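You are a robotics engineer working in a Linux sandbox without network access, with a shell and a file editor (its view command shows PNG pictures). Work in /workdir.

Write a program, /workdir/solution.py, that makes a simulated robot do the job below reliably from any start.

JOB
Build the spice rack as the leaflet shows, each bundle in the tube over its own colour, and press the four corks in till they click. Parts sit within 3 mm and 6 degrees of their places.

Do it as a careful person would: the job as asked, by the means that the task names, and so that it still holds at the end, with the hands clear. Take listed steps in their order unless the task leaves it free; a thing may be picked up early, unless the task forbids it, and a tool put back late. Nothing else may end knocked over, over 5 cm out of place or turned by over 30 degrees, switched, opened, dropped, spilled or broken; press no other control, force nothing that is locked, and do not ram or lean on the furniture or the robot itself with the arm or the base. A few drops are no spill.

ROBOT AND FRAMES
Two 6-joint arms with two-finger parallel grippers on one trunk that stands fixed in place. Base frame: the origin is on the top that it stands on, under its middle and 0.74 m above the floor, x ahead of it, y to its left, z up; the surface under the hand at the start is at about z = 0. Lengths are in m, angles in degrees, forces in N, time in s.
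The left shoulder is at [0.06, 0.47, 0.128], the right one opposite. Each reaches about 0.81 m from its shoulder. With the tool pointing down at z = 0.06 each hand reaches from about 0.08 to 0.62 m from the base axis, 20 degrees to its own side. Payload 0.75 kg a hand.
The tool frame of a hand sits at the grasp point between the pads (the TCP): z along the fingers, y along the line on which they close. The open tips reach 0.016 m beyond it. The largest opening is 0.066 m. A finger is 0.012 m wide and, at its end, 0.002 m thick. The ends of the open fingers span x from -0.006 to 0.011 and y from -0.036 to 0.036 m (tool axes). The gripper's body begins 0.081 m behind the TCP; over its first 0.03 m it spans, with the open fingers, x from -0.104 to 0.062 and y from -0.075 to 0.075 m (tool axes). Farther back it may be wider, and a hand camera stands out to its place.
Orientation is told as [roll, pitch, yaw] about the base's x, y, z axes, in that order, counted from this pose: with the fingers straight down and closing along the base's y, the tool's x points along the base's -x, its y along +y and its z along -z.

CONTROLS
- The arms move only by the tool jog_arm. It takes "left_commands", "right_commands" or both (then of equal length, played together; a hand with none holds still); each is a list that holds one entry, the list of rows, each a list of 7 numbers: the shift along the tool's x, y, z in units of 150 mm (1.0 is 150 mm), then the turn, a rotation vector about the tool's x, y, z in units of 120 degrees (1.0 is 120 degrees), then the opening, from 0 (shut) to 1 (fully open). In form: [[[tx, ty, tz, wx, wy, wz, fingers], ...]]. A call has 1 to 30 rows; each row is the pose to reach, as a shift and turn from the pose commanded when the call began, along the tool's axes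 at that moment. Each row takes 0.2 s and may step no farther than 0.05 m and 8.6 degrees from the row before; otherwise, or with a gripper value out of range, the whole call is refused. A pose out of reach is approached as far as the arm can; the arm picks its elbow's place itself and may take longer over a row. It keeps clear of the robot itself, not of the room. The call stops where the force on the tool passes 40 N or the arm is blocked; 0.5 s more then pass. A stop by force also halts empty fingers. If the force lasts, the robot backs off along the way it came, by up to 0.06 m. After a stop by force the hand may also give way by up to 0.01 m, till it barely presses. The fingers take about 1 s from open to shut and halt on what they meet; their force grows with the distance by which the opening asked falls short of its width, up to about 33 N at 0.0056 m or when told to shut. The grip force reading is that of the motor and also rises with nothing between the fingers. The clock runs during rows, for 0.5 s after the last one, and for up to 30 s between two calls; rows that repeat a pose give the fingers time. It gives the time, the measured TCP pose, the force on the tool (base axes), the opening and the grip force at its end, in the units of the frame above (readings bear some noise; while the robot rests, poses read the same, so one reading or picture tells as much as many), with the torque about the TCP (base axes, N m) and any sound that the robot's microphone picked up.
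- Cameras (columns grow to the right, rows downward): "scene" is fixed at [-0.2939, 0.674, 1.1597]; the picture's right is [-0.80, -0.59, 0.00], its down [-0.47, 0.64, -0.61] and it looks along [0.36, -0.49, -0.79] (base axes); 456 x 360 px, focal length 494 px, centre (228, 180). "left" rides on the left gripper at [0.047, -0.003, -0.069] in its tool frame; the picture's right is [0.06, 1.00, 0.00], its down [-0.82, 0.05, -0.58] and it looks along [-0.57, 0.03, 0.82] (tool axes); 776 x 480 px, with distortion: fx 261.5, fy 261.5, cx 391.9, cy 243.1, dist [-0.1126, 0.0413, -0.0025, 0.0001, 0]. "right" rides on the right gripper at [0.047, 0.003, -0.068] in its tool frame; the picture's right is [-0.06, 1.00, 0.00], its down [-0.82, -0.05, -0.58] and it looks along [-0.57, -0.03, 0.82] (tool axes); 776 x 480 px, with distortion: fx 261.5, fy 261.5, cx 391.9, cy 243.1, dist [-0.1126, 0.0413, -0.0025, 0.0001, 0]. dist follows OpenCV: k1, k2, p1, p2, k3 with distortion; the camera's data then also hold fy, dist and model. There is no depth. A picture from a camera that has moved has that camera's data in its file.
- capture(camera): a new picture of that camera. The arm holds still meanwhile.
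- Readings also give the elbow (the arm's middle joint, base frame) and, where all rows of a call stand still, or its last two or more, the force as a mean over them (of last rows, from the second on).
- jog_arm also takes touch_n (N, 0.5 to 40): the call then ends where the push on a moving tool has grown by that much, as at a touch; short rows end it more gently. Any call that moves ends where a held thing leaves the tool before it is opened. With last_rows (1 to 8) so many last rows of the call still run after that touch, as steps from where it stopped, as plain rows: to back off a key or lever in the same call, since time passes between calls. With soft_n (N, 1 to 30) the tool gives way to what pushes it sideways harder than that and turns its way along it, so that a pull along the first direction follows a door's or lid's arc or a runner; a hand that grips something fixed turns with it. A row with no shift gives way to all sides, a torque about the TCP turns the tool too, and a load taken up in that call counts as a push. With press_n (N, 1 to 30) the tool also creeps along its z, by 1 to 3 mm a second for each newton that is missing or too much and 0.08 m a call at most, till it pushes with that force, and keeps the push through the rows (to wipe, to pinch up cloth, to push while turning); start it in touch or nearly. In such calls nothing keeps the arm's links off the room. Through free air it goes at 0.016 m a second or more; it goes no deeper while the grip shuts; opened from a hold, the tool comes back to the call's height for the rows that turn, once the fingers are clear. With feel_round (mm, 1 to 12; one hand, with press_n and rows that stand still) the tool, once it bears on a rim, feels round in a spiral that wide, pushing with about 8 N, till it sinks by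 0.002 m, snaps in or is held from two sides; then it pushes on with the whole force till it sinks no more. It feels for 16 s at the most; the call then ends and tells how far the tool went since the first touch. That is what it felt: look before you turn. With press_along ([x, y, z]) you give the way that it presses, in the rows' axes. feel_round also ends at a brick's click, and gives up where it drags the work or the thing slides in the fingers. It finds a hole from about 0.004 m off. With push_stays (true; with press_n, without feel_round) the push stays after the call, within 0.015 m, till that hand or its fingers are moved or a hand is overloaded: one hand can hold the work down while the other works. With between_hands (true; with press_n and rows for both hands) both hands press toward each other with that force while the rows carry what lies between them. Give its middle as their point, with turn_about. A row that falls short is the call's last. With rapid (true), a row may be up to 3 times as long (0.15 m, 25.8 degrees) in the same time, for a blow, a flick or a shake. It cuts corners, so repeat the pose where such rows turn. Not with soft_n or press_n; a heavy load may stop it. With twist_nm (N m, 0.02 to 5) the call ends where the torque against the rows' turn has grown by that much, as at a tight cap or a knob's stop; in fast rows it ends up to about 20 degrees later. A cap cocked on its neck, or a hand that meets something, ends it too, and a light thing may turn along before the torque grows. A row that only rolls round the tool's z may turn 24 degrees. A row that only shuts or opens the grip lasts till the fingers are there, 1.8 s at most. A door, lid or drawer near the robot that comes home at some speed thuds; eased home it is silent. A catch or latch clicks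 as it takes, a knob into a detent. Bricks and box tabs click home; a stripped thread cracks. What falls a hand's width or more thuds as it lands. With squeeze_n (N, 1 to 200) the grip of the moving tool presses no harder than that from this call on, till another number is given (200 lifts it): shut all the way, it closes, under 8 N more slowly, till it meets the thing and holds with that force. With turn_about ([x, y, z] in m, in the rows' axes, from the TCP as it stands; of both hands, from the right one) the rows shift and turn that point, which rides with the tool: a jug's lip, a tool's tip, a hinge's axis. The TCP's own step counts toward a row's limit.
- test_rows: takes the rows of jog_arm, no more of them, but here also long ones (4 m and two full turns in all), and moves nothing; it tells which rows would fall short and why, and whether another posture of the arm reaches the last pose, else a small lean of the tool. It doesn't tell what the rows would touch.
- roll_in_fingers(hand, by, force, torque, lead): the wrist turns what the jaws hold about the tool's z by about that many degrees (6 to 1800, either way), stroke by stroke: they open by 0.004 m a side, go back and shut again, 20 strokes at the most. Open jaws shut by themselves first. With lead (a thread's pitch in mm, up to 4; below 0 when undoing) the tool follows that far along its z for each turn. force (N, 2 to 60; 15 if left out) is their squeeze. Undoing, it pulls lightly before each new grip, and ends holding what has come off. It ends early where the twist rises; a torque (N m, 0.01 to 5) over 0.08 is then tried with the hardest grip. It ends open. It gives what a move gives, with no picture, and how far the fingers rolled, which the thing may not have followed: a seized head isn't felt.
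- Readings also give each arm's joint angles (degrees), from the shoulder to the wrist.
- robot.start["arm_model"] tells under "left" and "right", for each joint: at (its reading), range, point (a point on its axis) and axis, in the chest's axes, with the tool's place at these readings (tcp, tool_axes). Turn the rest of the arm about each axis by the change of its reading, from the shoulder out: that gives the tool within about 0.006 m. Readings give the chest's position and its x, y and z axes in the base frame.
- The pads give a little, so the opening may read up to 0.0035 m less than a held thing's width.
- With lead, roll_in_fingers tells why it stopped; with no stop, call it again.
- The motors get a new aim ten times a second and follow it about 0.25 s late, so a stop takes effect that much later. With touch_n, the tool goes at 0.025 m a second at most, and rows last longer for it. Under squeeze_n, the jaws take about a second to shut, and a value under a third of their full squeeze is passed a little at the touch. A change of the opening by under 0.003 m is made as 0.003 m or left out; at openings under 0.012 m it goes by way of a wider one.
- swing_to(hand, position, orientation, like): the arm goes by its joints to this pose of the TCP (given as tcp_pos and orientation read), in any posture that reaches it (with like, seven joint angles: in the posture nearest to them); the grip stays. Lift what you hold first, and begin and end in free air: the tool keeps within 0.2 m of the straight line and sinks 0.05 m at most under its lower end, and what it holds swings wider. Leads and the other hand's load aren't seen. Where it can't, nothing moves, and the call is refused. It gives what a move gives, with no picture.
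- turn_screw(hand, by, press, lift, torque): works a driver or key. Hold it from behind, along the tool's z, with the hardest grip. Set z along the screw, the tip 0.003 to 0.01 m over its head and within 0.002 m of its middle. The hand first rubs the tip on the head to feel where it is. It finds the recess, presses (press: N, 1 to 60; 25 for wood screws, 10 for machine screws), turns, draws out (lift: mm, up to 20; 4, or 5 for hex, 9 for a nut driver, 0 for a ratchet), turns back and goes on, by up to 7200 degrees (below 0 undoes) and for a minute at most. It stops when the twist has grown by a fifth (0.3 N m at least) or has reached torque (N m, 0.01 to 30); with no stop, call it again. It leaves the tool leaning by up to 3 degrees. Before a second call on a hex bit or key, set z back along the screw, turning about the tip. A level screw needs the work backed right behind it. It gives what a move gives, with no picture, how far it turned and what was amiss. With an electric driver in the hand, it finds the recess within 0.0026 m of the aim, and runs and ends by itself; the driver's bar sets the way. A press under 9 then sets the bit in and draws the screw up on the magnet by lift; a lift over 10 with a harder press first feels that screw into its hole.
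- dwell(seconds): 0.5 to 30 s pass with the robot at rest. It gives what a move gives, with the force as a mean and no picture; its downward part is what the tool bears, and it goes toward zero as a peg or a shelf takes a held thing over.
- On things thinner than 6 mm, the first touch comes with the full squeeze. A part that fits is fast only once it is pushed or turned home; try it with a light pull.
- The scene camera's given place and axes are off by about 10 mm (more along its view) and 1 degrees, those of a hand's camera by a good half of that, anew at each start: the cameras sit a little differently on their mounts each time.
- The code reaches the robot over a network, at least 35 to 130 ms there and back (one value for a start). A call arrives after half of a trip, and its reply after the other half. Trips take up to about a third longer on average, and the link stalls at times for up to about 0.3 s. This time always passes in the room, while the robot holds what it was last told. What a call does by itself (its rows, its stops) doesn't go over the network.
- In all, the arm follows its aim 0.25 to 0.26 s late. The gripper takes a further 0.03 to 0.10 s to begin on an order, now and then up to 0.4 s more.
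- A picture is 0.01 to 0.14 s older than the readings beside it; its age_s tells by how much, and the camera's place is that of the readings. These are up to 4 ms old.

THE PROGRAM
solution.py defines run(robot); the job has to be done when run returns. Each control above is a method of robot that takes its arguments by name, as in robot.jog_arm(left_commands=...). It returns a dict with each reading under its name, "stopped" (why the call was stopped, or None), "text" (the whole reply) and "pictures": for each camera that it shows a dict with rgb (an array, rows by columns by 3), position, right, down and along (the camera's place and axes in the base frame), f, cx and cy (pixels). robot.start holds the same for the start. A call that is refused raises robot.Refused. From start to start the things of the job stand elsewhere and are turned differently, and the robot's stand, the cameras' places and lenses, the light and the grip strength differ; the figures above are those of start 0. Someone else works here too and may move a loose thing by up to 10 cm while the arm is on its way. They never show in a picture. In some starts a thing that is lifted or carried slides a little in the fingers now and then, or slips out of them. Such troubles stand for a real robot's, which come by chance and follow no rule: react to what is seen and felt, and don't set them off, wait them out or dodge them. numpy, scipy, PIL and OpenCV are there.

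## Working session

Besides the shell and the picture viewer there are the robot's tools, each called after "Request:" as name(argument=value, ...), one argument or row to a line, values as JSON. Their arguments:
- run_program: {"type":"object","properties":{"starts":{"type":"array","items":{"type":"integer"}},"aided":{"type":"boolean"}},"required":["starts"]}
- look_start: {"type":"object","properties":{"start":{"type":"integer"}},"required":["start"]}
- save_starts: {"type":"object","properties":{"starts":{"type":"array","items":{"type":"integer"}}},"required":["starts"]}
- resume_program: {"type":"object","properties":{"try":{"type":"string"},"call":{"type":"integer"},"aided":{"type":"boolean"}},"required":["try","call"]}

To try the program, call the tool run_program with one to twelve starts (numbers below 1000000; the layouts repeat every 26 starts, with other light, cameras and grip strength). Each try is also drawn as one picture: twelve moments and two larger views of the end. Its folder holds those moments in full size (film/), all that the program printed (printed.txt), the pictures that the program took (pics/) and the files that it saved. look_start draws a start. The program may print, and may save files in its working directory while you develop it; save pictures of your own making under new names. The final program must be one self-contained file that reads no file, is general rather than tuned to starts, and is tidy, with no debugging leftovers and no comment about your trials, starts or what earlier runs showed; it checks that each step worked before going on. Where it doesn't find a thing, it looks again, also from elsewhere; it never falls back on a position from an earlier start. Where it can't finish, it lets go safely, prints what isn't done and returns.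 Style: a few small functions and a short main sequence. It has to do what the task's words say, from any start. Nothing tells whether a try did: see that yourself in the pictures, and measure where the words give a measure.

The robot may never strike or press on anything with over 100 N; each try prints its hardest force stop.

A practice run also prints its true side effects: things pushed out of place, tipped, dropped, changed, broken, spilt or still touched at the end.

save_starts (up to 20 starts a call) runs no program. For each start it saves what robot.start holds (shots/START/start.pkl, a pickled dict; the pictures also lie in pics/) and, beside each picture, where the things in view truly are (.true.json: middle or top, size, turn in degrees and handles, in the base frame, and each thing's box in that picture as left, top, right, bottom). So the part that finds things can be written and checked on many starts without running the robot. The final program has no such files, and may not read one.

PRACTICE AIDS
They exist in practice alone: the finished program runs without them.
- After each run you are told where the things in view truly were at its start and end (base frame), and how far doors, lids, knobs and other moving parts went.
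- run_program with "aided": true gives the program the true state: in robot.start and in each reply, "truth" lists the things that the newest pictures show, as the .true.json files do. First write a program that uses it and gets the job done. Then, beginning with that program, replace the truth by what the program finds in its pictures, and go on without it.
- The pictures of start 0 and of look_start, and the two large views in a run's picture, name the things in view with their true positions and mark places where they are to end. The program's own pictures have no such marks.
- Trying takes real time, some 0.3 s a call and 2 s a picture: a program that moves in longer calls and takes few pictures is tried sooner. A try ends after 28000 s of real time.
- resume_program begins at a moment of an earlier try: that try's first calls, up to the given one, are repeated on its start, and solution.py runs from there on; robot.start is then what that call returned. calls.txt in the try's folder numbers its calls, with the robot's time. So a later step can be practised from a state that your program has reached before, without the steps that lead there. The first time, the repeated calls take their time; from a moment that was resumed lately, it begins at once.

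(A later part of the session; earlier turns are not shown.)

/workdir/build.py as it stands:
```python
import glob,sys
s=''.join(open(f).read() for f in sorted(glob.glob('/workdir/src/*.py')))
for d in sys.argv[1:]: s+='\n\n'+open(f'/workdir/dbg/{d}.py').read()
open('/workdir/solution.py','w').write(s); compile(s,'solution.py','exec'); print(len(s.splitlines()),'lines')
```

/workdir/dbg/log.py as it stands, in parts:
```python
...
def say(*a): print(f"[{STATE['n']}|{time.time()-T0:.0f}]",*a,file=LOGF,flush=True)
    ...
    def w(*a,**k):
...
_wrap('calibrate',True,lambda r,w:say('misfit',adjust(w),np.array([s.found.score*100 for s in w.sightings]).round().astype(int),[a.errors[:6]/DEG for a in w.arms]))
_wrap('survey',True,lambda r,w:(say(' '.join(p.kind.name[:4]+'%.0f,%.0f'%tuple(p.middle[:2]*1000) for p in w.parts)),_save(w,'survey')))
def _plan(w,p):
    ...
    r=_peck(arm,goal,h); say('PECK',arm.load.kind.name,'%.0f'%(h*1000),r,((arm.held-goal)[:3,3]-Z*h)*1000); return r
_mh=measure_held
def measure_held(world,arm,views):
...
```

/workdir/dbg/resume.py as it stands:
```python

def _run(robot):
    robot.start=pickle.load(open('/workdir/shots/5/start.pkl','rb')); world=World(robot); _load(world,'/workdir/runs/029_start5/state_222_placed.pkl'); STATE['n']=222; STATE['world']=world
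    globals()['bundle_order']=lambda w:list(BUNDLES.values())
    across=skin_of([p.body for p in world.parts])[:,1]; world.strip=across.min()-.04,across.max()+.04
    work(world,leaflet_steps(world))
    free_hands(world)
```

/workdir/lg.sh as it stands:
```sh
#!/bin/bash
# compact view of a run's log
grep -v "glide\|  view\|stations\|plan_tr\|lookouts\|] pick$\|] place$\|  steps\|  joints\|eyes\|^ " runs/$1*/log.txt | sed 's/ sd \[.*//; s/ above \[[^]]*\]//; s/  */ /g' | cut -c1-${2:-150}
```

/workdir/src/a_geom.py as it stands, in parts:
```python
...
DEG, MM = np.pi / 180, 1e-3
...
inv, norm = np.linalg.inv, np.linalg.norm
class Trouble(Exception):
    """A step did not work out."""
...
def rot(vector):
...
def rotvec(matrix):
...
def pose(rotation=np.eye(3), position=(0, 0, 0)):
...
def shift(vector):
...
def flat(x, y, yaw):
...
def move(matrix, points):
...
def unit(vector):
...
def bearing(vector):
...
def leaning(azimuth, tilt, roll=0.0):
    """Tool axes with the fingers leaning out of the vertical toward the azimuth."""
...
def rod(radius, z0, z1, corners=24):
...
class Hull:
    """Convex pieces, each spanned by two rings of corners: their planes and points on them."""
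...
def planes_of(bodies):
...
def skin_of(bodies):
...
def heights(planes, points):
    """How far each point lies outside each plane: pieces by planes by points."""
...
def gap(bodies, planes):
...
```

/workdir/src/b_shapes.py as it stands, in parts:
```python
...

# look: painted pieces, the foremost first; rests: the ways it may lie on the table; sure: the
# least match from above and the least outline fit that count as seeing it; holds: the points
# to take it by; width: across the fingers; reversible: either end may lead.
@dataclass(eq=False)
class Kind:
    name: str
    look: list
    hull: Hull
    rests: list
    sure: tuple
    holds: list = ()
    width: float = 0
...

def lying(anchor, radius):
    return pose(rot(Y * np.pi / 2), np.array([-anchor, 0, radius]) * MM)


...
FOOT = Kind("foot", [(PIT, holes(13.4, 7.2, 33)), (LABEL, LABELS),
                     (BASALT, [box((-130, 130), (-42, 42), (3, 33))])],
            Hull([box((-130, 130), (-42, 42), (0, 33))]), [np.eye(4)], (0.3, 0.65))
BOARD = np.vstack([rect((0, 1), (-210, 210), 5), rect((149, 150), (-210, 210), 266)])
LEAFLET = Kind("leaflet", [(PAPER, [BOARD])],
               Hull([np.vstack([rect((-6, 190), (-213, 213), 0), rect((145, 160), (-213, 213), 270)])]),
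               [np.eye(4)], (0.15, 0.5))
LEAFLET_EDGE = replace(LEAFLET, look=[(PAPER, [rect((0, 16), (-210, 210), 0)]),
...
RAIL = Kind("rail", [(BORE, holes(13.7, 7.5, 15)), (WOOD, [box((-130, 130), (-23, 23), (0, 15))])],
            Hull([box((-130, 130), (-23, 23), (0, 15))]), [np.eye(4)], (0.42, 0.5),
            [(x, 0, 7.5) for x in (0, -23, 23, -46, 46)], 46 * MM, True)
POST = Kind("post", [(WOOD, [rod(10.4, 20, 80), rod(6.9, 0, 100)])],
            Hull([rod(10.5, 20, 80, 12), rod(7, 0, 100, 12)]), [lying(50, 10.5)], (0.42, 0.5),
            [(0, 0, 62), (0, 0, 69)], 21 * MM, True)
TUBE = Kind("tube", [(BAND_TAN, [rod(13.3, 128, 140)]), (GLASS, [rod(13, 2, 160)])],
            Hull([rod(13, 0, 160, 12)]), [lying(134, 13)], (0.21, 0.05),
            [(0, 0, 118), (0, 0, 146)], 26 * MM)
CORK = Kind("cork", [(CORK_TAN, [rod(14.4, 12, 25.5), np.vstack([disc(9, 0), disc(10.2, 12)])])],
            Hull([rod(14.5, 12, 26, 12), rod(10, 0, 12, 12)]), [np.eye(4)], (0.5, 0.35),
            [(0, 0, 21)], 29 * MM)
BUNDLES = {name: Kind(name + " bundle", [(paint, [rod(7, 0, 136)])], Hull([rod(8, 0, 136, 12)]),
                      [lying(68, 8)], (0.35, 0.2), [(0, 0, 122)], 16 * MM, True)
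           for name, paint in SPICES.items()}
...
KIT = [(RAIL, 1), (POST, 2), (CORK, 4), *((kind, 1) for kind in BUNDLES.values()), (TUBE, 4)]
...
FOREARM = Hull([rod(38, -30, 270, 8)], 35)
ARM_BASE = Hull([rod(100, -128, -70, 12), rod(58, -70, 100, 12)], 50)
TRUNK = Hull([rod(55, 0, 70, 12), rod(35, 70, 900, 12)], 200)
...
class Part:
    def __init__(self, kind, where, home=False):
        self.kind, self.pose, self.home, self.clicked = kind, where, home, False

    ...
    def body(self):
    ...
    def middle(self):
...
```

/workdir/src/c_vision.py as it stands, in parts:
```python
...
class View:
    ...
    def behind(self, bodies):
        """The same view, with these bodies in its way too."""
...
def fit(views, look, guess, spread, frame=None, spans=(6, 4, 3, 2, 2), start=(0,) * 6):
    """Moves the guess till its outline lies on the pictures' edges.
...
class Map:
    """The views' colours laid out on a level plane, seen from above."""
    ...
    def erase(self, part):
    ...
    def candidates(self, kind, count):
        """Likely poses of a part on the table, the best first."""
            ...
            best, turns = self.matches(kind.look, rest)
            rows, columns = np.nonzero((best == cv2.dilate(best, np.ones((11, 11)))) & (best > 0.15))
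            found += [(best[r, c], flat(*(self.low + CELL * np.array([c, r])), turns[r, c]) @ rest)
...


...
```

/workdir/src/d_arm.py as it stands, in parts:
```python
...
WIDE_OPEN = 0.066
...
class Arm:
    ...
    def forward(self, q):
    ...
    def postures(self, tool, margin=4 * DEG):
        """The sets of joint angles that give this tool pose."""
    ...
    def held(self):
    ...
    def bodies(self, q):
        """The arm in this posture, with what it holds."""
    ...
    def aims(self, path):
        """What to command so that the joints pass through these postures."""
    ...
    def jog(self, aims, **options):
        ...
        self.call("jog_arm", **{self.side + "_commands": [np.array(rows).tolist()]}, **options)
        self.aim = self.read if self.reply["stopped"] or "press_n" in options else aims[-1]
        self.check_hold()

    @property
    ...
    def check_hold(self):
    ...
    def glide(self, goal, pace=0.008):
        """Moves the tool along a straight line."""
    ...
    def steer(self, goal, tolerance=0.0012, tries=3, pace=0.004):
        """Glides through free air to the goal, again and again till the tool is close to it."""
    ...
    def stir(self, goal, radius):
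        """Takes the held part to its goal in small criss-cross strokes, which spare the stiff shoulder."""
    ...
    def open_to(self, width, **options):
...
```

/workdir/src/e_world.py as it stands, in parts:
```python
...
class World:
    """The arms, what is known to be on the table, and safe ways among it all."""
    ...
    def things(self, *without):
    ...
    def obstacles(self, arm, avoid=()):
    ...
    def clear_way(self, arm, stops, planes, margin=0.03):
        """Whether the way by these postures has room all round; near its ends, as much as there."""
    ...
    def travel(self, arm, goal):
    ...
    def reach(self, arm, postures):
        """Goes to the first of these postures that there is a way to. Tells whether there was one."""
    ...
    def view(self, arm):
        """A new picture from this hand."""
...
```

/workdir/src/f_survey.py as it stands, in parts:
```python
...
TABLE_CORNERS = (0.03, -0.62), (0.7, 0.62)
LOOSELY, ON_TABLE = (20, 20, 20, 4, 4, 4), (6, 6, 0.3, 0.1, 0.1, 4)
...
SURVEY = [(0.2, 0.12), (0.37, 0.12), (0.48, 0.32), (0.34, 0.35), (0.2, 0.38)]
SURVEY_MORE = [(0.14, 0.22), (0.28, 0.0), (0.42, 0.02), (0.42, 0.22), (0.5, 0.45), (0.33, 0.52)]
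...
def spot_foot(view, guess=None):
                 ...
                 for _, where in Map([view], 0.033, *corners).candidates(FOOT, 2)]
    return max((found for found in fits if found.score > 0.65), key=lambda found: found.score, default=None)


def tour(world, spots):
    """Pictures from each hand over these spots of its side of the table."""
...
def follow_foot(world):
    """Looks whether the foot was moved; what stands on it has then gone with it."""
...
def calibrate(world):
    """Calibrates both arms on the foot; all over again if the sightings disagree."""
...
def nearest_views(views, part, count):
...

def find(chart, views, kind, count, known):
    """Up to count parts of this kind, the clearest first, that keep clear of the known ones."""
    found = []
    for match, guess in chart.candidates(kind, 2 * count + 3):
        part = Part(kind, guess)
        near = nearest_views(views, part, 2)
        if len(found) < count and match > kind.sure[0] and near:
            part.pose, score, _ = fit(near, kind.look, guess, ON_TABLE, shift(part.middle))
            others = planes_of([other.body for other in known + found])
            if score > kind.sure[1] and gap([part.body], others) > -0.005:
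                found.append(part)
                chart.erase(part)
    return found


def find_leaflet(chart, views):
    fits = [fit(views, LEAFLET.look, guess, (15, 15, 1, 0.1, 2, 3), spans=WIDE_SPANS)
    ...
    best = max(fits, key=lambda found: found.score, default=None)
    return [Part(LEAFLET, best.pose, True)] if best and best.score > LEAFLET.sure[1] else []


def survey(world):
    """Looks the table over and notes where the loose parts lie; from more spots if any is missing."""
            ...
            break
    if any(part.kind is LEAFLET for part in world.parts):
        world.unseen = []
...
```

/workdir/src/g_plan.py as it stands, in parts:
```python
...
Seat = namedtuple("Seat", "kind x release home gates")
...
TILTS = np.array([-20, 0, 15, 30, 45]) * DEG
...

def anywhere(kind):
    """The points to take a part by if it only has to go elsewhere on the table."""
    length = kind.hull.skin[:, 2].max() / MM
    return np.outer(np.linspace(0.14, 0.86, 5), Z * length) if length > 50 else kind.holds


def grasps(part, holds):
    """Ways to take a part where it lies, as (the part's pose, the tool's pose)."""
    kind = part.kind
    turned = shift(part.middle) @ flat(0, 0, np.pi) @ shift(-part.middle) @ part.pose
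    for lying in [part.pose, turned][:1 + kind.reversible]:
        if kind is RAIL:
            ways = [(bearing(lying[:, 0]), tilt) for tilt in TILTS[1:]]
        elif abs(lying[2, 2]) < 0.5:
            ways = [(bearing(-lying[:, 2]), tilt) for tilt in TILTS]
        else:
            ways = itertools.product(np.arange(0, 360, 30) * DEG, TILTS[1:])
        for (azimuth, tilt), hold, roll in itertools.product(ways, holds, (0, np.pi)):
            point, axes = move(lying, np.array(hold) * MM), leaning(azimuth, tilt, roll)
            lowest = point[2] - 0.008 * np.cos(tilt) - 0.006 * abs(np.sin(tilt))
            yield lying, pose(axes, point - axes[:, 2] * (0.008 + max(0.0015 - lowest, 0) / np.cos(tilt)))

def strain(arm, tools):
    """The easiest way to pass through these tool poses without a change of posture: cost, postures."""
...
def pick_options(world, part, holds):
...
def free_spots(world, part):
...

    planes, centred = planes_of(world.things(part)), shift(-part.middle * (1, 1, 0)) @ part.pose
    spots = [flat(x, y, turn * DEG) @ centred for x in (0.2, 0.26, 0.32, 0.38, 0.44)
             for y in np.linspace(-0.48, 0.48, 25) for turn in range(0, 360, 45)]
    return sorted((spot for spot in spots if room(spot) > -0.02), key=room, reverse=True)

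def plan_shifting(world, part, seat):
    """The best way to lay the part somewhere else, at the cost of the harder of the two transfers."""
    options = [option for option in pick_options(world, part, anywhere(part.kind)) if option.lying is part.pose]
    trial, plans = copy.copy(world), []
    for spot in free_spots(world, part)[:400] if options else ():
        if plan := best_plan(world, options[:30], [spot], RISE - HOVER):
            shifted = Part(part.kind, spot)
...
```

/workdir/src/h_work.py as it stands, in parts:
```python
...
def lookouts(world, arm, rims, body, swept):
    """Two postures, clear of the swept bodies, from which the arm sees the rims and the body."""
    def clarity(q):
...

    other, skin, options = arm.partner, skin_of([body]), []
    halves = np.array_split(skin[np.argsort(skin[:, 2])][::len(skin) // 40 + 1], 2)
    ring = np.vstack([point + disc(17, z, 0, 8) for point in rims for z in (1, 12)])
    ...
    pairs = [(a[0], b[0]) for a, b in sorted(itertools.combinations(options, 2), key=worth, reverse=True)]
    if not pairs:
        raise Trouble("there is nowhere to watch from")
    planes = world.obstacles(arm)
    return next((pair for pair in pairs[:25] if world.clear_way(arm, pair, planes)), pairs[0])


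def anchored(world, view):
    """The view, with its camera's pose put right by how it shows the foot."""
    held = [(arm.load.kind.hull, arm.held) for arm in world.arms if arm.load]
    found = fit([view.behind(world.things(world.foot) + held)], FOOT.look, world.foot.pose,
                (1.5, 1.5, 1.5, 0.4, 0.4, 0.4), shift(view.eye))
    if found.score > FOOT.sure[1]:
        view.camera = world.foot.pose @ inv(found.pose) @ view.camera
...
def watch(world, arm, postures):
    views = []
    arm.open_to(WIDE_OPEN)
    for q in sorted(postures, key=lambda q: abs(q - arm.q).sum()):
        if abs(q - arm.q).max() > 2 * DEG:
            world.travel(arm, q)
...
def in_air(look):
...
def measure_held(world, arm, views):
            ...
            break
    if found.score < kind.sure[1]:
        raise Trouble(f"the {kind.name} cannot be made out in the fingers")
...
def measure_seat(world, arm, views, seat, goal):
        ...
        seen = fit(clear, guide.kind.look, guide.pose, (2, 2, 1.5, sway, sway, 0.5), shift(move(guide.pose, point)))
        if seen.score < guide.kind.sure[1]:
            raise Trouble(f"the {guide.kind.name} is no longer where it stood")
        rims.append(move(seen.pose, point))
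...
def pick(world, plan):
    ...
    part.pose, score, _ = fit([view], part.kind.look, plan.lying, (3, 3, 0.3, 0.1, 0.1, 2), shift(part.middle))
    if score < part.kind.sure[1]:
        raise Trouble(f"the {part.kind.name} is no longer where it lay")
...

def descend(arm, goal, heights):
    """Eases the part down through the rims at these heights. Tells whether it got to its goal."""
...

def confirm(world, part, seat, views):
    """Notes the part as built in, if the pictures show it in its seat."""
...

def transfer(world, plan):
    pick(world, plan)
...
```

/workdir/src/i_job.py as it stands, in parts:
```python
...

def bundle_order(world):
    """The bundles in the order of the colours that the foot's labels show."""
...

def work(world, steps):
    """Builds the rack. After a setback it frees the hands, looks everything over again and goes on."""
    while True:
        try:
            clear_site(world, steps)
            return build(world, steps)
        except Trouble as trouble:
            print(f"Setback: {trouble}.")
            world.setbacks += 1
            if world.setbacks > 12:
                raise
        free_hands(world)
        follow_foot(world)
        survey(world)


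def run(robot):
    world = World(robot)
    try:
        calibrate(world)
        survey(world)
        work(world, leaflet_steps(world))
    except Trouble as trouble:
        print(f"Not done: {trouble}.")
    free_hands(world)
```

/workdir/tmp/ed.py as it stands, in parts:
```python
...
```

View /workdir/tmp/m.png

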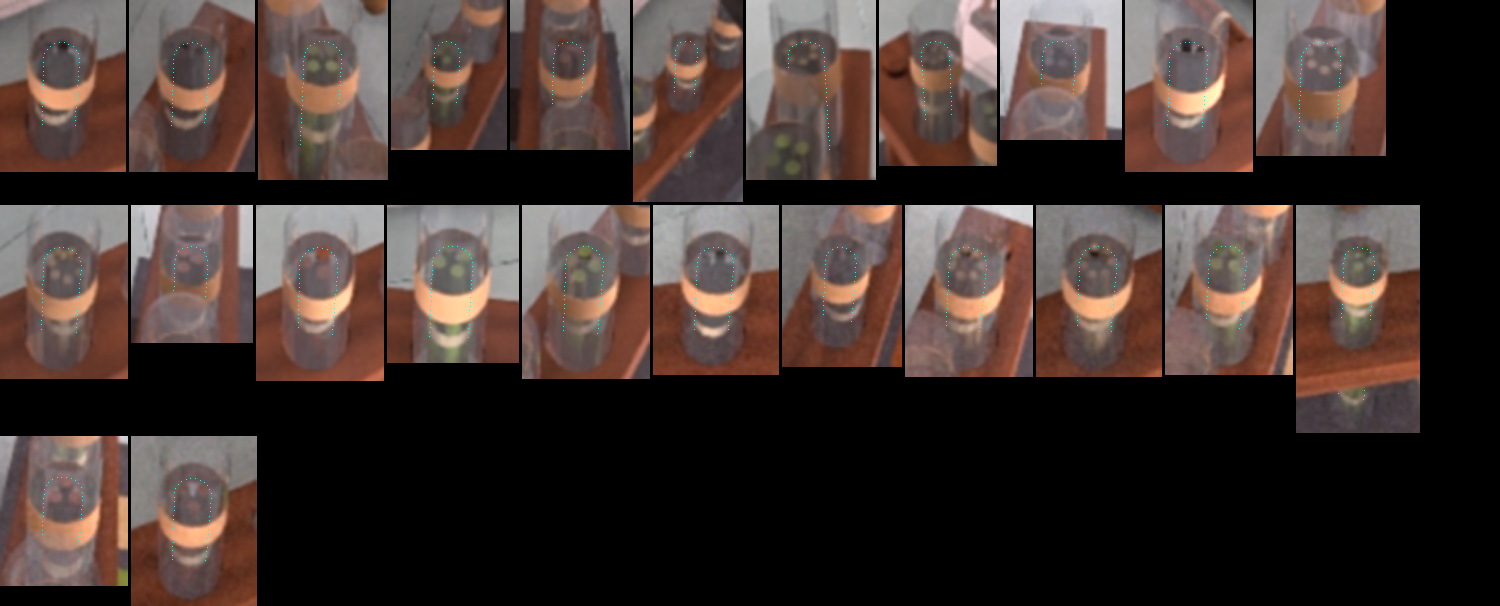

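```bash
cd /workdir && cp -r src tmp/src_040 && python - <<'E'
exec(open('tmp/ed.py').read())
f='src/b_shapes.py'
sub(f,'''# look: painted pieces, the foremost first; rests: the ways it may lie on the table; sure: the
# least match from above and the least outline fit that count as seeing it; holds: the points
# to take it by; width: across the fingers; reversible: either end may lead.
@dataclass(eq=False)
class Kind:
    name: str
    look: list
    hull: Hull
    rests: list
    sure: tuple
''','''# What counts as seeing a part: the least match of its colours from above, and the least fit of
# its outline from afar and from nearby.
Sure = namedtuple("Sure", "match afar nearby")


# look: painted pieces, the foremost first; rests: the ways it may lie on the table; holds: the
# points to take it by; width: across the fingers; reversible: either end may lead.
@dataclass(eq=False)
class Kind:
    name: str
    look: list
    hull: Hull
    rests: list
    sure: Sure
''')
sub(f,'[np.eye(4)], (0.3, 0.65))','[np.eye(4)], Sure(0.3, 0.65, 0.45))')
sub(f,'[np.eye(4)], (0.15, 0.5))','[np.eye(4)], Sure(0.15, 0.5, 0.5))')
sub(f,'''[np.eye(4)], (0.42, 0.5),
            [(x, 0, 7.5) for x in (0, -23, 23, -46, 46)]''','''[np.eye(4)], Sure(0.42, 0.5, 0.35),
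            [(x, 0, 7.5) for x in (0, -7, 7)]''')
sub(f,'[lying(50, 10.5)], (0.42, 0.5)','[lying(50, 10.5)], Sure(0.42, 0.5, 0.3)')
sub(f,'(0.21, 0.05)','Sure(0.21, 0.05, 0.17)')
sub(f,'''rod(10, 0, 12, 12)]), [np.eye(4)], (0.5, 0.35),
            [(0, 0, 21)], 29 * MM)''','''rod(10, 0, 12, 12)]),
            [np.eye(4), lying(19, 14.5), lying(19, 9.5, 70), lying(0, 26, 180)], Sure(0.5, 0.35, 0.35),
            [(0, 0, 21)], 29 * MM)''')
sub(f,'(0.35, 0.2)','Sure(0.35, 0.2, 0.2)')
sub(f,'''def lying(anchor, radius):
    return pose(rot(Y * np.pi / 2), np.array([-anchor, 0, radius]) * MM)''','''def lying(anchor, height, tipped=90):
    return pose(rot(Y * tipped * DEG), np.array([-anchor, 0, height]) * MM)''')
sub(f,'[], ())','[], None)')
sub(f,'ARM_BASE = Hull([rod(100, -128, -70, 12), rod(58, -70, 100, 12)], 50)','ARM_BASE = Hull([rod(114, -128, -56, 12), rod(72, -70, 114, 12)], 50)')
sub(f,'self.kind, self.pose, self.home, self.clicked = kind, where, home, False','self.kind, self.pose, self.home = kind, where, home\n        self.clicked = self.doubted = False')

f='src/d_arm.py'
sub(f,'''        self.aim = self.read if self.reply["stopped"] or "press_n" in options else aims[-1]
        self.check_hold()
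''','''        short = "out of reach" in self.reply["text"]
        self.aim = self.read if short or self.reply["stopped"] else aims[-1]
        self.check_hold()
        if short and norm((self.tool - self.forward(aims[-1] + self.errors[:6]))[:3, 3]) > 0.02:
            raise Trouble(f"the {self.side} arm falls short")
''')

f='src/f_survey.py'
between(f,'def find(','def find_leaflet','''def find(chart, views, kind, count, known):
    """Up to count parts of this kind, the clearest first, that keep clear of the known ones."""
    likely, found = [], []
    for match, guess in chart.candidates(kind, (2 * count + 3) * len(kind.rests)):
        part = Part(kind, guess)
        if near := nearest_views(views, part, 2):
            part.pose, score, _ = fit(near, kind.look, guess, ON_TABLE, shift(part.middle))
            likely += [(score if len(kind.rests) > 1 else match, part)] * int(score > kind.sure.afar)
    for _, part in sorted(likely, key=lambda item: -item[0]):
        if len(found) < count and gap([part.body], planes_of([other.body for other in known + found])) > -0.005:
            found.append(part)
            chart.erase(part)
    return found


''')
sub(f,'LEAFLET.sure[1]','LEAFLET.sure.afar')
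sub(f,'found.score > 0.65','found.score > FOOT.sure.afar')
sub('src/c_vision.py','(best > 0.15))','(best > kind.sure.match))')
sub('src/b_shapes.py','Sure(0.3, 0.65, 0.45)','Sure(0.15, 0.65, 0.45)')
between(f,'def survey(','    if any(part.kind is LEAFLET for part in world.parts):','''def take_stock(world, views):
    """Notes where these views show the loose parts. Gives the kinds of which one is missing."""
    fixed = [part for part in world.parts if part.home]
    views = [view.behind([part.body for part in fixed if part.kind is not LEAFLET]) for view in views]
    chart = Map(views, 0.012, *TABLE_CORNERS)
    world.parts = fixed if any(part.kind is LEAFLET for part in fixed) else fixed + find_leaflet(chart, views)

    def lacking(kind, count):
        return count - sum(part.kind is kind and not part.doubted for part in world.parts)

    for kind, count in KIT:
        if lacking(kind, count):
            world.parts += find(chart, views, kind, lacking(kind, count), world.parts)
    return [kind for kind, count in [*KIT, (LEAFLET, 1)] if lacking(kind, count)]


def survey(world):
    """Looks the table over, from more spots if a part is missing.

    A built-in part that is in doubt counts as lost from its seat if it turns up on the table."""
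    views = []
    for spots in (SURVEY, SURVEY_MORE):
        views += tour(world, spots)
        if not (missing := take_stock(world, views)):
            break
    for seat, part in list(world.built.items()):
        if part.doubted and part.kind not in missing:
            world.parts.remove(world.built.pop(seat))
        part.doubted = False
''')

f='src/g_plan.py'
between(f,'def anywhere(','def strain(','''def anywhere(kind):
    """The points to take a part by if it only has to go elsewhere on the table."""
    if kind in (RAIL, CORK):
        return [(x, 0, 7.5) for x in (0, -23, 23, -46, 46)] if kind is RAIL else kind.holds
    return np.outer(np.linspace(0.14, 0.86, 5), Z * kind.hull.skin[:, 2].max() / MM)


def grasps(part, holds):
    """Ways to take a part where it lies, as (the part's pose, the tool's pose)."""
    standing = abs(part.pose[2, 2]) > 0.5
    for turn in range(0, 360, 180 if part.kind.reversible else 30 if standing else 360):
        lying = shift(part.middle) @ flat(0, 0, turn * DEG) @ shift(-part.middle) @ part.pose
        azimuth = bearing(lying[:, 0] if standing else -lying[:, 2])
        for tilt, hold, roll in itertools.product(TILTS[int(standing):], holds, (0, np.pi)):
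            point, axes = move(lying, np.array(hold) * MM), leaning(azimuth, tilt, roll)
            lowest = point[2] - 0.008 * np.cos(tilt) - 0.006 * abs(np.sin(tilt))
            yield lying, pose(axes, point - axes[:, 2] * (0.008 + max(0.0015 - lowest, 0) / np.cos(tilt)))


''')
sub(f,'''    planes, centred = planes_of(world.things(part)), shift(-part.middle * (1, 1, 0)) @ part.pose
''','''    planes, centred = planes_of(world.things(part)), shift(-part.middle * (1, 1, 0)) @ part.pose
    if part.pose[2, 2] < -0.5:
        centred = lying(19, 14.5)
''')
sub(f,'''    options = [option for option in pick_options(world, part, anywhere(part.kind)) if option.lying is part.pose]
''','''    options = pick_options(world, part, anywhere(part.kind))
''')
sub(f,'options[:30]','options[:40]')

f='src/h_work.py'
sub(f,'if found.score > FOOT.sure[1]:','if found.score > FOOT.sure.afar:')
sub(f,'if found.score < kind.sure[1]:','if found.score < kind.sure.nearby:')
sub(f,'''        if seen.score < guide.kind.sure[1]:
''','''        if seen.score < guide.kind.sure.nearby:
            guide.doubted = guide is not world.foot
''')
sub(f,'if score < part.kind.sure[1]:','if score < part.kind.sure.nearby:')
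between(f,'def confirm(','def transfer(','''def seen_seated(world, part, seat, views):
    glass = [guide for guide, _ in rims_of(world, seat) if guide.kind is TUBE]
    views = [view.behind(world.things(part, *glass)) for view in views]
    found = fit(views, in_air(part.kind.look), part.pose, (2, 2, 2, 2, 2, 1), shift(part.middle))
    return found.score > part.kind.sure.nearby


def place(world, plan):
    arm, part, seat, goal = plan.arm, plan.part, plan.seat, plan.goal
    entry = gate_heights(seat)[0]
    swept = [body for q in carry(world, arm, goal, entry) for body in arm.bodies(q)]
    arm.steer(tool_over(arm, goal, entry + 0.014), 0.002)
    rims = [move(guide.pose, point) for guide, point in rims_of(world, seat)]
    spots = lookouts(world, arm.partner, rims, (seat.kind.hull, arm.held), swept)
    arm.clicked, slipped = False, False
    try:
        goal = insert(world, arm, seat, goal, spots)
    except Lost:
        slipped = True
    part.home, part.doubted, part.clicked, world.built[seat.kind, seat.x] = True, True, arm.clicked, part
    let_go(arm, shift(Z * (seat.home - seat.release) * MM) @ goal)
    if slipped or not seen_seated(world, part, seat, watch(world, arm.partner, spots)):
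        raise Trouble(f"the {part.kind.name} may have missed its seat")
    part.doubted = False


''')
sub(f,'''    planes = world.obstacles(arm)
    return next((pair for pair in pairs[:25] if world.clear_way(arm, pair, planes)), pairs[0])
''','''    planes = world.obstacles(arm)
    pairs = [pair for pair in pairs[:25] if world.clear_way(arm, pair, planes)] + pairs[25::10]
    for pair in pairs[:6]:
        if world.reach(arm, sorted(pair, key=lambda q: abs(q - arm.q).sum())):
            return pair
    raise Trouble("there is nowhere to watch from")
''')
sub(f,'''    if not pairs:
        raise Trouble("there is nowhere to watch from")
''','')
sub(f,'''    """Two postures, clear of the swept bodies, from which the arm sees the rims and the body."""''','''    """Two postures, clear of the swept bodies, from which the arm sees the rims and the body. It goes to one."""''')
sub(f,'''    other, skin, options = arm.partner, skin_of([body]), []
''','''    arm.open_to(WIDE_OPEN)
    other, skin, options = arm.partner, skin_of([body]), []
''')
sub(f,'''    views = []
    arm.open_to(WIDE_OPEN)
''','''    views = []
''')

f='src/i_job.py'
between(f,'def work(','','''def work(world, steps):
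    """Builds the rack. After a setback it frees the hands, looks everything over again and goes on."""
    for world.setbacks in range(MOST_SETBACKS + 1):
        try:
            if world.setbacks:
                free_hands(world)
                follow_foot(world)
                survey(world)
            clear_site(world, steps)
            return build(world, steps)
        except Trouble as trouble:
            print(f"Setback: {trouble}.")
    missing = [seat.kind.name for step in steps for seat in unfilled(world, step)]
    missing += ["a cork's click" for part in world.built.values() if part.kind is CORK and not part.clicked]
    raise Trouble("the rack still lacks " + ", ".join(missing))


def run(robot):
    world = World(robot)
    try:
        calibrate(world)
        survey(world)
        work(world, leaflet_steps(world))
        print("The rack is built and all four corks have clicked.")
    except Trouble as trouble:
        print(f"Not done: {trouble}.")
    free_hands(world)
''')
sub(f,'''def bundle_order(world):''','''MOST_SETBACKS = 12


def bundle_order(world):''')
E
cat > dbg/cork.py <<'E'
_steps=leaflet_steps
def leaflet_steps(w):
    s=_steps(w); return s[:4]+[[Seat(CORK,t[0].x,163,161,(173,))] for t in s[2:4]]
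def build(world, steps):
    for step in steps:
        while seats := unfilled(world, step):
            if len(world.built)==6: world.arms=world.arms[:1]
            plan=plan_next(world, seats); world.arms=[a for a in(plan.arm,plan.arm.partner)]; world.arms.sort(key=lambda a:a.side)
            transfer(world, plan)
_insert=insert
def insert(world,arm,seat,goal,spots):
    if seat.kind is not CORK: return _insert(world,arm,seat,goal,spots)
    h=.010; rng=np.random.default_rng(0)
    for rep in range(7):
        views=watch(world,arm.partner,spots); measure_held(world,arm,views); goal=measure_seat(world,arm,views,seat,goal)
        off=np.r_[rng.normal(0,.0008,2),0]
        for name,lean,rad,depth in(('plain',0,.004,.004),('wide',0,.007,.004),('tilt',12*(-1)**rep,.003,.007)):
            g=shift(off)@goal@pose(rot(arm.grip[:3,1]*lean*DEG))
            try:
                arm.steer(tool_over(arm,g,h+.006),tries=2); arm.stir(shift(Z*(h-depth))@g,rad)
            except Trouble as e: say('EXP',name,e); continue
            say('EXP',name,lean,off*1000,((arm.held-goal)[:3,3]-Z*h)*1000,rotvec(arm.held@inv(goal))/DEG)
            arm.glide(shift(Z*(h+.008-(arm.held-goal)[2,3]))@arm.tool,.004); arm.steer(tool_over(arm,goal,h+.014),.002)
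    return _insert(world,arm,seat,goal,spots)
E
python res.py 029 222 cork; sed -n 1,30p tmp/sv.py
```

```text
1638 lines
/workdir/runs/029_start5/state_222_placed.pkl
from lib import *
NAME={'post':'rack post','rail':'rack rail','tube':'spice tube','cork':'tube cork'}
kinds=[k for k,_ in KIT if k.name in sys.argv[1:] or len(sys.argv)==1]
for name,st,F,cal,LOG,d in datasets():
    V=[view(l).behind([(FOOT.hull,F)]) for l in LOG if l['tag']=='survey']
    T={(t['name'],tuple(t['centre'])) for l in LOG if l['tag']=='survey' for t in l['truth']}
    chart=Map(V,.012,*TABLE_CORNERS); s=name[4:]+' '
    for kind,count in KIT:
        if kind in kinds:
            s+='\n  '+kind.name[:4]+' '
            for m,g in chart.candidates(kind,count+2):
                p=Part(kind,g); near=nearest_views(V,p,2)
                if not near: continue
                f=fit(near,kind.look,g,ON_TABLE,shift(p.middle)); p.pose=f.pose
                e=min([(p.middle-d-c)[:2]*1000 for n,c in T if n==NAME.get(kind.name,kind.name)],key=norm)
                s+=f"[{m:.2f} {f.score:.2f} "+(f"{e[0]:.0f},{e[1]:.0f}] " if norm(e)<15 else 'X] ')
        find(chart,V,kind,count,[Part(FOOT,F)])
    print(s.replace('\n',' ') if len(kinds)==1 else s)
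```

Request:
resume_program(
  try="029_start5",
  call=222,
  aided=true,
)

```text
start 5: the program ran to its end; ended at 1158 s after 433 calls; force stops 0; side effects: none; picture: runs/042_start5/film.png
truly, at the start (base frame, m): basalt foot middle [0.298, -0.024, 0.017], turned -90.0 degrees; rack post middle [0.222, 0.263, 0.011], turned 19.0 degrees; rack post middle [0.231, -0.408, 0.011], turned -127.0 degrees; rack rail middle [0.328, 0.302, 0.008], turned 78.0 degrees; spice tube middle [0.215, -0.28, 0.013], turned 90.0 degrees; spice tube middle [0.215, -0.24, 0.013], turned 90.0 degrees; spice tube middle [0.2, -0.191, 0.013], turned 92.0 degrees; spice tube middle [0.395, -0.28, 0.013], turned 90.0 degrees; vanilla bundle middle [0.194, -0.326, 0.008], turned 82.0 degrees; cinnamon bundle middle [0.378, -0.2, 0.008], turned 91.0 degrees; lemongrass bundle middle [0.385, -0.236, 0.008], turned 88.0 degrees; vetiver bundle middle [0.384, -0.334, 0.008], turned 85.0 degrees; tube cork middle [0.32, -0.427, 0.013], turned 164.0 degrees; tube cork middle [0.49, -0.339, 0.013], turned 28.0 degrees; tube cork middle [0.404, 0.051, 0.013], turned 105.0 degrees; tube cork middle [0.213, 0.012, 0.013], turned -54.0 degrees
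truly, at the end (base frame, m): basalt foot middle [0.298, -0.024, 0.017], turned -90.0 degrees; rack post middle [0.297, 0.086, 0.063], turned 28.0 degrees; rack post middle [0.299, -0.134, 0.063], turned 2.0 degrees; rack rail middle [0.298, -0.024, 0.101], turned -90.0 degrees; spice tube middle [0.297, 0.0, 0.093], turned -138.0 degrees; spice tube middle [0.435, -0.398, 0.013], turned 90.0 degrees; spice tube middle [0.2, -0.191, 0.013], turned 92.0 degrees; spice tube middle [0.297, 0.045, 0.093], turned 137.0 degrees; vanilla bundle middle [0.194, -0.326, 0.008], turned 82.0 degrees; cinnamon bundle middle [0.378, -0.2, 0.008], turned 91.0 degrees; lemongrass bundle middle [0.385, -0.236, 0.008], turned 88.0 degrees; vetiver bundle middle [0.384, -0.334, 0.008], turned 85.0 degrees; tube cork middle [0.32, -0.427, 0.013], turned 164.0 degrees; tube cork middle [0.49, -0.339, 0.013], turned 28.0 degrees; tube cork middle [0.297, 0.0, 0.175], turned 175.0 degrees; tube cork middle [0.298, 0.045, 0.175], turned -113.0 degrees
```

```bash
cd /workdir; python tmp/stat.py 042; grep "EXP\|plan cork\|TROUBLE\|Error" runs/042*/log.txt | sed 's/^[^ ]* //; s/  */ /g' | cut -c1-100
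```

```text
start5  tubeR:+J+J++ tube>TR: tubeR:++ corkL:-+ corkL:--+
plan cork -69 left cost 2.7 open 45 from [216.3 11.3 14. ] above [-83. 25. 88. 33. 66. -94.] toolz [
EXP plain 0 [ 0.1 -0.1 0. ] [-0.7 -0.5 -5.3] [ 0.1 0.1 -0.1]
EXP wide 0 [ 0.1 -0.1 0. ] [-1.3 -2.2 1.1] [-0.5 -0.3 -0.1]
EXP tilt 12 [ 0.1 -0.1 0. ] [-0.1 -0. -7.4] [10.8 6.1 0.1]
EXP plain 0 [0.5 0.1 0. ] [-0.2 1.1 -5.5] [0.2 0.1 0.1]
EXP wide 0 [0.5 0.1 0. ] [1.8 0.2 0.8] [-0.5 -0.2 0. ]
EXP tilt -12 [0.5 0.1 0. ] [ 0.7 0.5 -8. ] [-10. -6. 0.1]
EXP plain 0 [-0.4 0.3 0. ] [-0. 0.6 -6.4] [ 0.3 0. -0.1]
EXP wide 0 [-0.4 0.3 0. ] [ 0.2 -2.1 0.8] [-0.7 -0.2 0.3]
EXP tilt 12 [-0.4 0.3 0. ] [-0.9 -0.2 -9. ] [10.6 6.2 -0. ]
EXP plain 0 [1. 0.8 0. ] [-0.1 0.7 -8.1] [ 0.4 0.3 -0.1]
EXP wide 0 [1. 0.8 0. ] [ 0.4 0.2 -6.3] [0.3 0.3 0.1]
EXP tilt -12 [1. 0.8 0. ] [ 1.4 1.1 -9. ] [-9.8 -6. 0.1]
EXP plain 0 [-0.6 -1. 0. ] [-0.2 -0.6 -5.2] [ 0.4 0.2 -0. ]
EXP wide 0 [-0.6 -1. 0. ] [ 0.3 -3.2 0.3] [-0.7 -0.1 0.1]
EXP tilt 12 [-0.6 -1. 0. ] [ 0.6 -2.2 -8.3] [10.2 6. 0. ]
EXP plain 0 [-0.5 0. 0. ] [ 0.2 -0.1 -4.7] [ 0.3 0. -0.1]
EXP wide 0 [-0.5 0. 0. ] [ 2.2 -1.2 0.5] [-0.5 -0.6 0.1]
EXP tilt -12 [-0.5 0. 0. ] [-1.5 0.1 -8.7] [-9.9 -5.8 -0.3]
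EXP plain 0 [-1.9 -0.2 0. ] [-1.9 0.9 -6.9] [0.4 0.2 0.2]
EXP wide 0 [-1.9 -0.2 0. ] [-2.8 -0.6 -7.3] [ 0.2 -0. -0.3]
EXP tilt 12 [-1.9 -0.2 0. ] [-1.2 -1.2 -7.5] [10.4 6.5 0.1]
plan cork -23 left cost 3.6 open 45 from [406.5 50.8 14. ] above [-45. 40. 56. -15. 82. 89.] toolz [
EXP plain 0 [ 0.1 -0.1 0. ] [-1.5 0.9 0.3] [-0.1 -0.2 0. ]
EXP wide 0 [ 0.1 -0.1 0. ] [-0.7 0.5 1.9] [-0.2 -0.1 0.1]
EXP tilt 12 [ 0.1 -0.1 0. ] [-0.3 0.7 -5.2] [10.3 6.2 0.1]
EXP plain 0 [0.5 0.1 0. ] [1.7 0.6 1.7] [-0.5 -0.3 -0.1]
EXP wide 0 [0.5 0.1 0. ] [-1.7 0.4 0.3] [-0. -0.1 -0.1]
EXP tilt -12 [0.5 0.1 0. ] [-0.9 -0.1 -3. ] [-10.9 -6.2 -0.1]
EXP plain 0 [-0.4 0.3 0. ] [-1.1 1.8 1.3] [ 0.3 -0.1 -0.1]
EXP wide 0 [-0.4 0.3 0. ] [-0.9 2.2 2.5] [ 0.2 -0.2 -0.2]
EXP tilt 12 [-0.4 0.3 0. ] [-1.7 1.7 -5.6] [10.7 6.3 -0. ]
EXP plain 0 [1. 0.8 0. ] [ 0.3 1.2 -0.1] [-0.2 -0.1 -0.1]
EXP wide 0 [1. 0.8 0. ] [0. 2. 0.3] [-0.3 -0.1 -0.2]
EXP tilt -12 [1. 0.8 0. ] [ 0.4 2.5 -9.3] [-9.9 -5.7 -0.3]
EXP plain 0 [-0.6 -1. 0. ] [-1. -2.3 -0.8] [-0.4 -0.2 -0.2]
EXP wide 0 [-0.6 -1. 0. ] [-1.1 -0.6 -5.9] [ 0.2 0.4 -0.1]
EXP tilt 12 [-0.6 -1. 0. ] [-1.1 0.2 -7.5] [10.5 6.4 0.2]
EXP plain 0 [-0.5 0. 0. ] [-0.4 -0.3 0.3] [-0.5 -0.1 -0.1]
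EXP wide 0 [-0.5 0. 0. ] [-0.5 0.5 -8.6] [ 0.6 0.4 -0.1]
EXP tilt -12 [-0.5 0. 0. ] [-1. 0. -9.2] [-10. -6. -0.]
EXP plain 0 [-1.9 -0.2 0. ] [-1.3 1.3 -7. ] [0.6 0.3 0.2]
EXP wide 0 [-1.9 -0.2 0. ] [-2.2 -0.9 1. ] [-0.4 -0.2 -0. ]
EXP tilt 12 [-1.9 -0.2 0. ] [-1.6 1.2 -1.8] [10.3 6.1 -0.1]
```

```bash
cd /workdir && python - <<'E'
exec(open('tmp/ed.py').read())
between('src/h_work.py','def descend(','def insert(','''def dip(arm, goal, height):
    """Like a peck, but edge first and then set upright: a loose tube would only follow the stirring."""
    leant = min((goal @ pose(rot(arm.grip[:3, 1] * angle * DEG)) for angle in (12, -12)),
                key=lambda leant: strain(arm, [tool_over(arm, leant, height)])[0])
    low_side = unit(leant[:3, 2] * (1, 1, 0))
    arm.steer(tool_over(arm, shift(-0.003 * low_side) @ leant, height + 0.006), tries=2)
    arm.stir(shift(0.002 * low_side + Z * (height - 0.007)) @ leant, 0.003)
    inside = (arm.held - goal)[2, 3] < height - 0.004
    if inside:
        arm.glide(tool_over(arm, goal, height - 0.007), 0.001)
    return inside


def descend(arm, goal, heights):
    """Eases the part down through the rims at these heights. Tells whether it got to its goal."""
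    enter = dip if arm.load.kind is CORK else peck
    return all(any(enter(arm, goal, height) for _ in range(1 + 2 * (height < heights[0])))
               and lower(arm, goal, max(below, -0.002))
               for height, below in zip(heights, [*np.add(heights[1:], 0.008), -1]))


''')
sub('dbg/log.py','_mh=measure_held','''_dip=dip
def dip(arm,goal,h):
    r=_dip(arm,goal,h); say('PECK dip','%.0f'%(h*1000),r,((arm.held-goal)[:3,3]-Z*h)*1000); return r
_mh=measure_held''')
sub('dbg/log.py',"""p.kind.name[:4]+'%.0f,%.0f'%tuple(p.middle[:2]*1000) for p in w.parts)""","""p.kind.name[:4]+'%.0f,%.0f'%tuple(p.middle[:2]*1000)+('/%.1f'%p.pose[2,2] if p.kind is CORK else '') for p in w.parts if not(p.home and w.setbacks))""")
E
cat > dbg/cork.py <<'E'
_steps=leaflet_steps
def leaflet_steps(w):
    s=_steps(w); return s[:6]+s[-1:]
_build=build
def build(world,steps):
    for step in steps[:-1]:
        while seats := unfilled(world, step): transfer(world, plan_next(world, seats))
    if not STATE.get('dropped'):
        STATE['dropped']=1
        for i,c in enumerate([p for p in world.parts if p.kind is CORK]):
            o=pick_options(world,c,CORK.holds)[0]; pick(world,o); arm=o.arm
            s=np.sign(arm.shoulder[1]); T=pose(leaning(-s*.6,(20,45,60,75)[i]*DEG,0),(.33,s*.3 if s>0 else -.36,.09))
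            q=min([q for r in(0,np.pi) for q in arm.postures(T@flat(0,0,r))],key=lambda q:abs(q-arm.q).sum())
            world.travel(arm,q); arm.load=None; c.pose=flat(*T[:2,3],0); arm.open_to(WIDE_OPEN)
        raise Trouble('dropped')
    if STATE['dropped']==1:
        STATE['dropped']=2; say([(t['centre'],t.get('tilt')) for a in world.arms for t in (world.view(a) and STATE['truth']) if 'cork' in t['name']])
    _build(world,steps)
E
python res.py 029 222 cork
```

```text
1649 lines
/workdir/runs/029_start5/state_222_placed.pkl
```

Request:
resume_program(
  try="029_start5",
  call=222,
  aided=true,
)

```text
start 5: the program ran to its end; ended at 1336 s after 611 calls; force stops 1, the hardest at 40 N; side effects: none; picture: runs/043_start5/film.png
truly, at the start (base frame, m): basalt foot middle [0.298, -0.024, 0.017], turned -90.0 degrees; rack post middle [0.222, 0.263, 0.011], turned 19.0 degrees; rack post middle [0.231, -0.408, 0.011], turned -127.0 degrees; rack rail middle [0.328, 0.302, 0.008], turned 78.0 degrees; spice tube middle [0.215, -0.28, 0.013], turned 90.0 degrees; spice tube middle [0.215, -0.24, 0.013], turned 90.0 degrees; spice tube middle [0.2, -0.191, 0.013], turned 92.0 degrees; spice tube middle [0.395, -0.28, 0.013], turned 90.0 degrees; vanilla bundle middle [0.194, -0.326, 0.008], turned 82.0 degrees; cinnamon bundle middle [0.378, -0.2, 0.008], turned 91.0 degrees; lemongrass bundle middle [0.385, -0.236, 0.008], turned 88.0 degrees; vetiver bundle middle [0.384, -0.334, 0.008], turned 85.0 degrees; tube cork middle [0.32, -0.427, 0.013], turned 164.0 degrees; tube cork middle [0.49, -0.339, 0.013], turned 28.0 degrees; tube cork middle [0.404, 0.051, 0.013], turned 105.0 degrees; tube cork middle [0.213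, 0.012, 0.013], turned -54.0 degrees
truly, at the end (base frame, m): basalt foot middle [0.298, -0.024, 0.017], turned -90.0 degrees; rack post middle [0.297, 0.086, 0.063], turned 24.0 degrees; rack post middle [0.299, -0.134, 0.063], turned -2.0 degrees; rack rail middle [0.298, -0.024, 0.101], turned -90.0 degrees; spice tube middle [0.298, 0.0, 0.093], turned -139.0 degrees; spice tube middle [0.298, -0.046, 0.093], turned -152.0 degrees; spice tube middle [0.299, -0.092, 0.093], turned -175.0 degrees; spice tube middle [0.297, 0.045, 0.093], turned 124.0 degrees; vanilla bundle middle [0.194, -0.326, 0.008], turned 82.0 degrees; cinnamon bundle middle [0.378, -0.2, 0.008], turned 91.0 degrees; lemongrass bundle middle [0.385, -0.236, 0.008], turned 88.0 degrees; vetiver bundle middle [0.385, -0.325, 0.008], turned 85.0 degrees; tube cork middle [0.298, -0.046, 0.174], turned 103.0 degrees; tube cork middle [0.299, -0.092, 0.174], turned 142.0 degrees; tube cork middle [0.298, 0.0, 0.174], turned -41.0 degrees; tube cork middle [0.297, 0.045, 0.174], turned 151.0 degrees
Setback: the tube is not in the fingers.
Setback: dropped.
Setback: no cork can be taken.
Setback: the cork is not in the fingers.
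```

```bash
cd /workdir; python tmp/stat.py 043; ./lg.sh 043 200 | grep -v " foot [01]\.\|REFUSED\|PUSH\|LOWER T\|fit#.* tube" | sed -n '/free_hands/,$p' | head -70
```

```text
start5  tubeR:++ tube>TR: tubeR:++ tubeR:++J++ tube>TR: tubeR:! tubeR:++ corkR:+ cork>TL: corkL:+ corkL:+ cork>TR:! cork>TR: cork>TR: corkR:+ P12 P14 P10 P8
[396|436] free_hands
[397|437] follow_foot
[399|440] survey
[419|467] cork494,-338/1.0 cork324,-427/1.0 cork407,51/1.0 cork216,11/1.0 vani199,-327 cinn382,-200 lemo389,-236 veti388,-335 tube201,-200
[419|468] plan tube 69 right cost 3.2 open 42 from [ 201. -200.3 12.9] toolz [-2.4 8.3 -5. ] toolx [-1.4 4.8 8.7] grip [ -6.9 -0. 122. ]
[437|503] fit#36 rail 0.54 d [ 0.7 -0.7 0.2] [0.2 0.7 0.2] 
[440|523] PECK tube 95 True [-0.6 -0.1 -7.1]
[447|560] PECK tube 20 True [-1.7 0.1 -5.7]
[460|578] fit#40 cork 1.00 d [ 0.7 -0.3 -0.1] [-0. -0. 0.1] 
[469|590] fit#41 cork 1.00 d [-0.3 -0.1 -0.1] [ 0. -0. 0.1] 
[481|610] fit#42 cork 0.93 d [ 0.7 -0.3 -0.1] [-0. 0. 0.2] 
[496|633] fit#43 cork 0.70 d [ 0.6 -0. -0. ] [-0. -0. -0.3] 
[506|649] free_hands
[508|653] follow_foot
[510|657] survey
[530|682] cork301,-382/-1.0 cork270,328/-1.0 cork241,340/0.3 cork398,-484/0.3 vani198,-327 cinn382,-200 lemo389,-236 veti389,-325
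[532|687] []
[532|691] plan cork 69 right cost 3.1 open 45 from [ 398.4 -484.4 14.1] toolz [ 5.6 -3.1 -7.7] toolx [ 6.7 -3.7 6.4] grip [-5.1 -0. 27.1]
[535|697] fit#44 cork 0.84 d [-0.5 -0.2 -0.1] [-0. -0. 1.] 
[547|720] fit#47 cork 0.93 d [ 2.1 -3.7 -5.2] [-1.5 -3. -0.1] 93
[551|747] PECK dip 10 True [-0.1 -0.9 -8.1]
[554|756] fit#51 cork 0.73 d [ 1. -1. 0.1] [-2.1 -3.7 -0.1] 57 63 67 73 63 67 63 57 56
[560|766] fit#54 cork 0.86 d [-0.6 -0.3 1.5] [ 0.7 0.4 -0. ] 
[560|845] plan cork TABLE [279. 200.] left cost 18.6 open 45 from [270.4 327.9 11.9] toolz [-7.1 0. -7.1] toolx [-7.1 0. 7.1] grip [-12.1 0. 8.9]
[566|873] fit#55 cork 0.90 d [-1.3 -0.3 -0. ] [-0. -0. -0.2] 
[579|898] plan cork -69 left cost 3.0 open 45 from [241.1 339.8 14.2] toolz [-7. -4.2 -5.7] toolx [-4.9 -2.9 8.2] grip [-6.6 0. 25.6]
[583|903] fit#56 cork 0.82 d [-0.1 0.6 -0.1] [ 0. -0. -0.5] 
[596|927] fit#59 cork 0.92 d [0.9 0.1 0.1] [-2.5 3.2 0.1] 92
[600|951] PECK dip 10 True [-1.6 0.8 -9.4]
[604|960] fit#63 cork 0.94 d [-0.9 0.3 -0.6] [ 0.1 0.8 -0. ] 94
[610|969] fit#66 cork 0.82 d [-0.7 0.6 1.1] [ 0.3 -1.4 0. ] 
[610|970] plan cork -23 left cost 4.1 open 45 from [265. 199.8 14.3] toolz [ 8.3 2.4 -5. ] toolx [-4.8 -1.4 -8.7] grip [-6.9 0. 25. ]
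[617|980] fit#67 cork 0.89 d [-1.7 -0.1 0.1] [ 0. -0. 0.4] 
[632|1005] fit#70 cork 0.60 d [1.4 0.3 0.2] [-0.7 2.2 0. ] 55 55 59 60 56 55 55 49 56
[636|1027] PECK dip 10 True [-0.1 -0.8 -7.7]
[642|1043] fit#74 cork 0.87 d [-0.1 -0.1 -0.7] [ 0.3 -1.6 -0. ] 87
[649|1052] fit#77 cork 0.97 d [1.3 0.1 0.9] [0.9 0.8 0. ] 
[649|1066] free_hands
[651|1077] follow_foot
[653|1080] survey
[675|1106] cork301,-382/-1.0 vani199,-327 cinn382,-200 lemo389,-236 veti389,-325
[675|1114] plan cork TABLE [ 399. -440.] right cost 18.8 open 45 from [ 301.1 -381.9 12. ] toolz [-7.1 0. -7.1] toolx [-7.1 0. 7.1] grip [-12. 0. 9.]
[677|1124] fit#78 cork 0.79 d [-0.3 -0.2 -0. ] [ 0. -0. 0.2] 
[683|1133] swing_to {'hand': 'right', 'position': [0.3902135699709394, -0.439923169293696, 0.09445780329429243], 'orientation': [5.757152268111526, 45.81035343445051, 5.969433369966907], 'like': [3.02
[683|1133] TROUBLE the cork is not in the fingers
[683|1133] free_hands
[684|1134] follow_foot
[686|1137] survey
[708|1162] cork317,-391/-1.0 vani199,-328 cinn382,-200 lemo389,-236 veti389,-325
[708|1170] plan cork TABLE [ 399. -440.] right cost 19.0 open 45 from [ 316.6 -390.5 11.9] toolz [-7.1 0. -7.1] toolx [-7.1 0. 7.1] grip [-12.1 0. 8.9]
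[711|1181] fit#79 cork 0.84 d [-1.1 -0. -0.1] [ 0. -0. 0.3] 
[722|1198] plan cork TABLE [ 390. -450.] right cost 7.5 open 45 from [ 385. -440.2 14.3] toolz [-2.4 2.4 -9.4] toolx [-6.6 6.6 3.4] grip [-7.5 0. 18.3]
[725|1201] fit#80 cork 0.99 d [-2.4 -2.9 0. ] [ 0. 0. -0.2] 
[736|1215] plan cork 23 right cost 5.6 open 45 from [ 380. -440. 14.3] toolz [ 8.7 0.1 -5. ] toolx [5. 0.1 8.7] grip [-6.9 -0. 25. ]
[740|1219] fit#81 cork 0.94 d [ 0.1 0.3 -0.1] [0. 0. 0.1] 
[754|1242] fit#84 cork 0.83 d [ 2.8 -0.6 -0.7] [-0.2 -2.2 -0. ] 83
[757|1265] PECK dip 10 True [-0.3 -0.4 -7.4]
[761|1275] fit#88 cork 0.86 d [ 1.3 -0.1 -0.5] [ 0.5 -3.4 -0.1] 86
[767|1282] fit#91 cork 0.73 d [ 0.1 -0.1 1.3] [ 1. -1.1 0. ] 
[767|1282] press
[778|1312] jog_arm {} ['heard: snap']
[780|1318] press
[791|1350] jog_arm {} ['heard: snap']
[793|1356] press
[800|1377] jog_arm {} ['heard: snap']
[802|1382] press
[814|1419] jog_arm {} (right hand): the force on the tool passed its limit at 40 N (the reading []
[823|1444] jog_arm {} ['heard: snap']
[825|1449] free_hands
```

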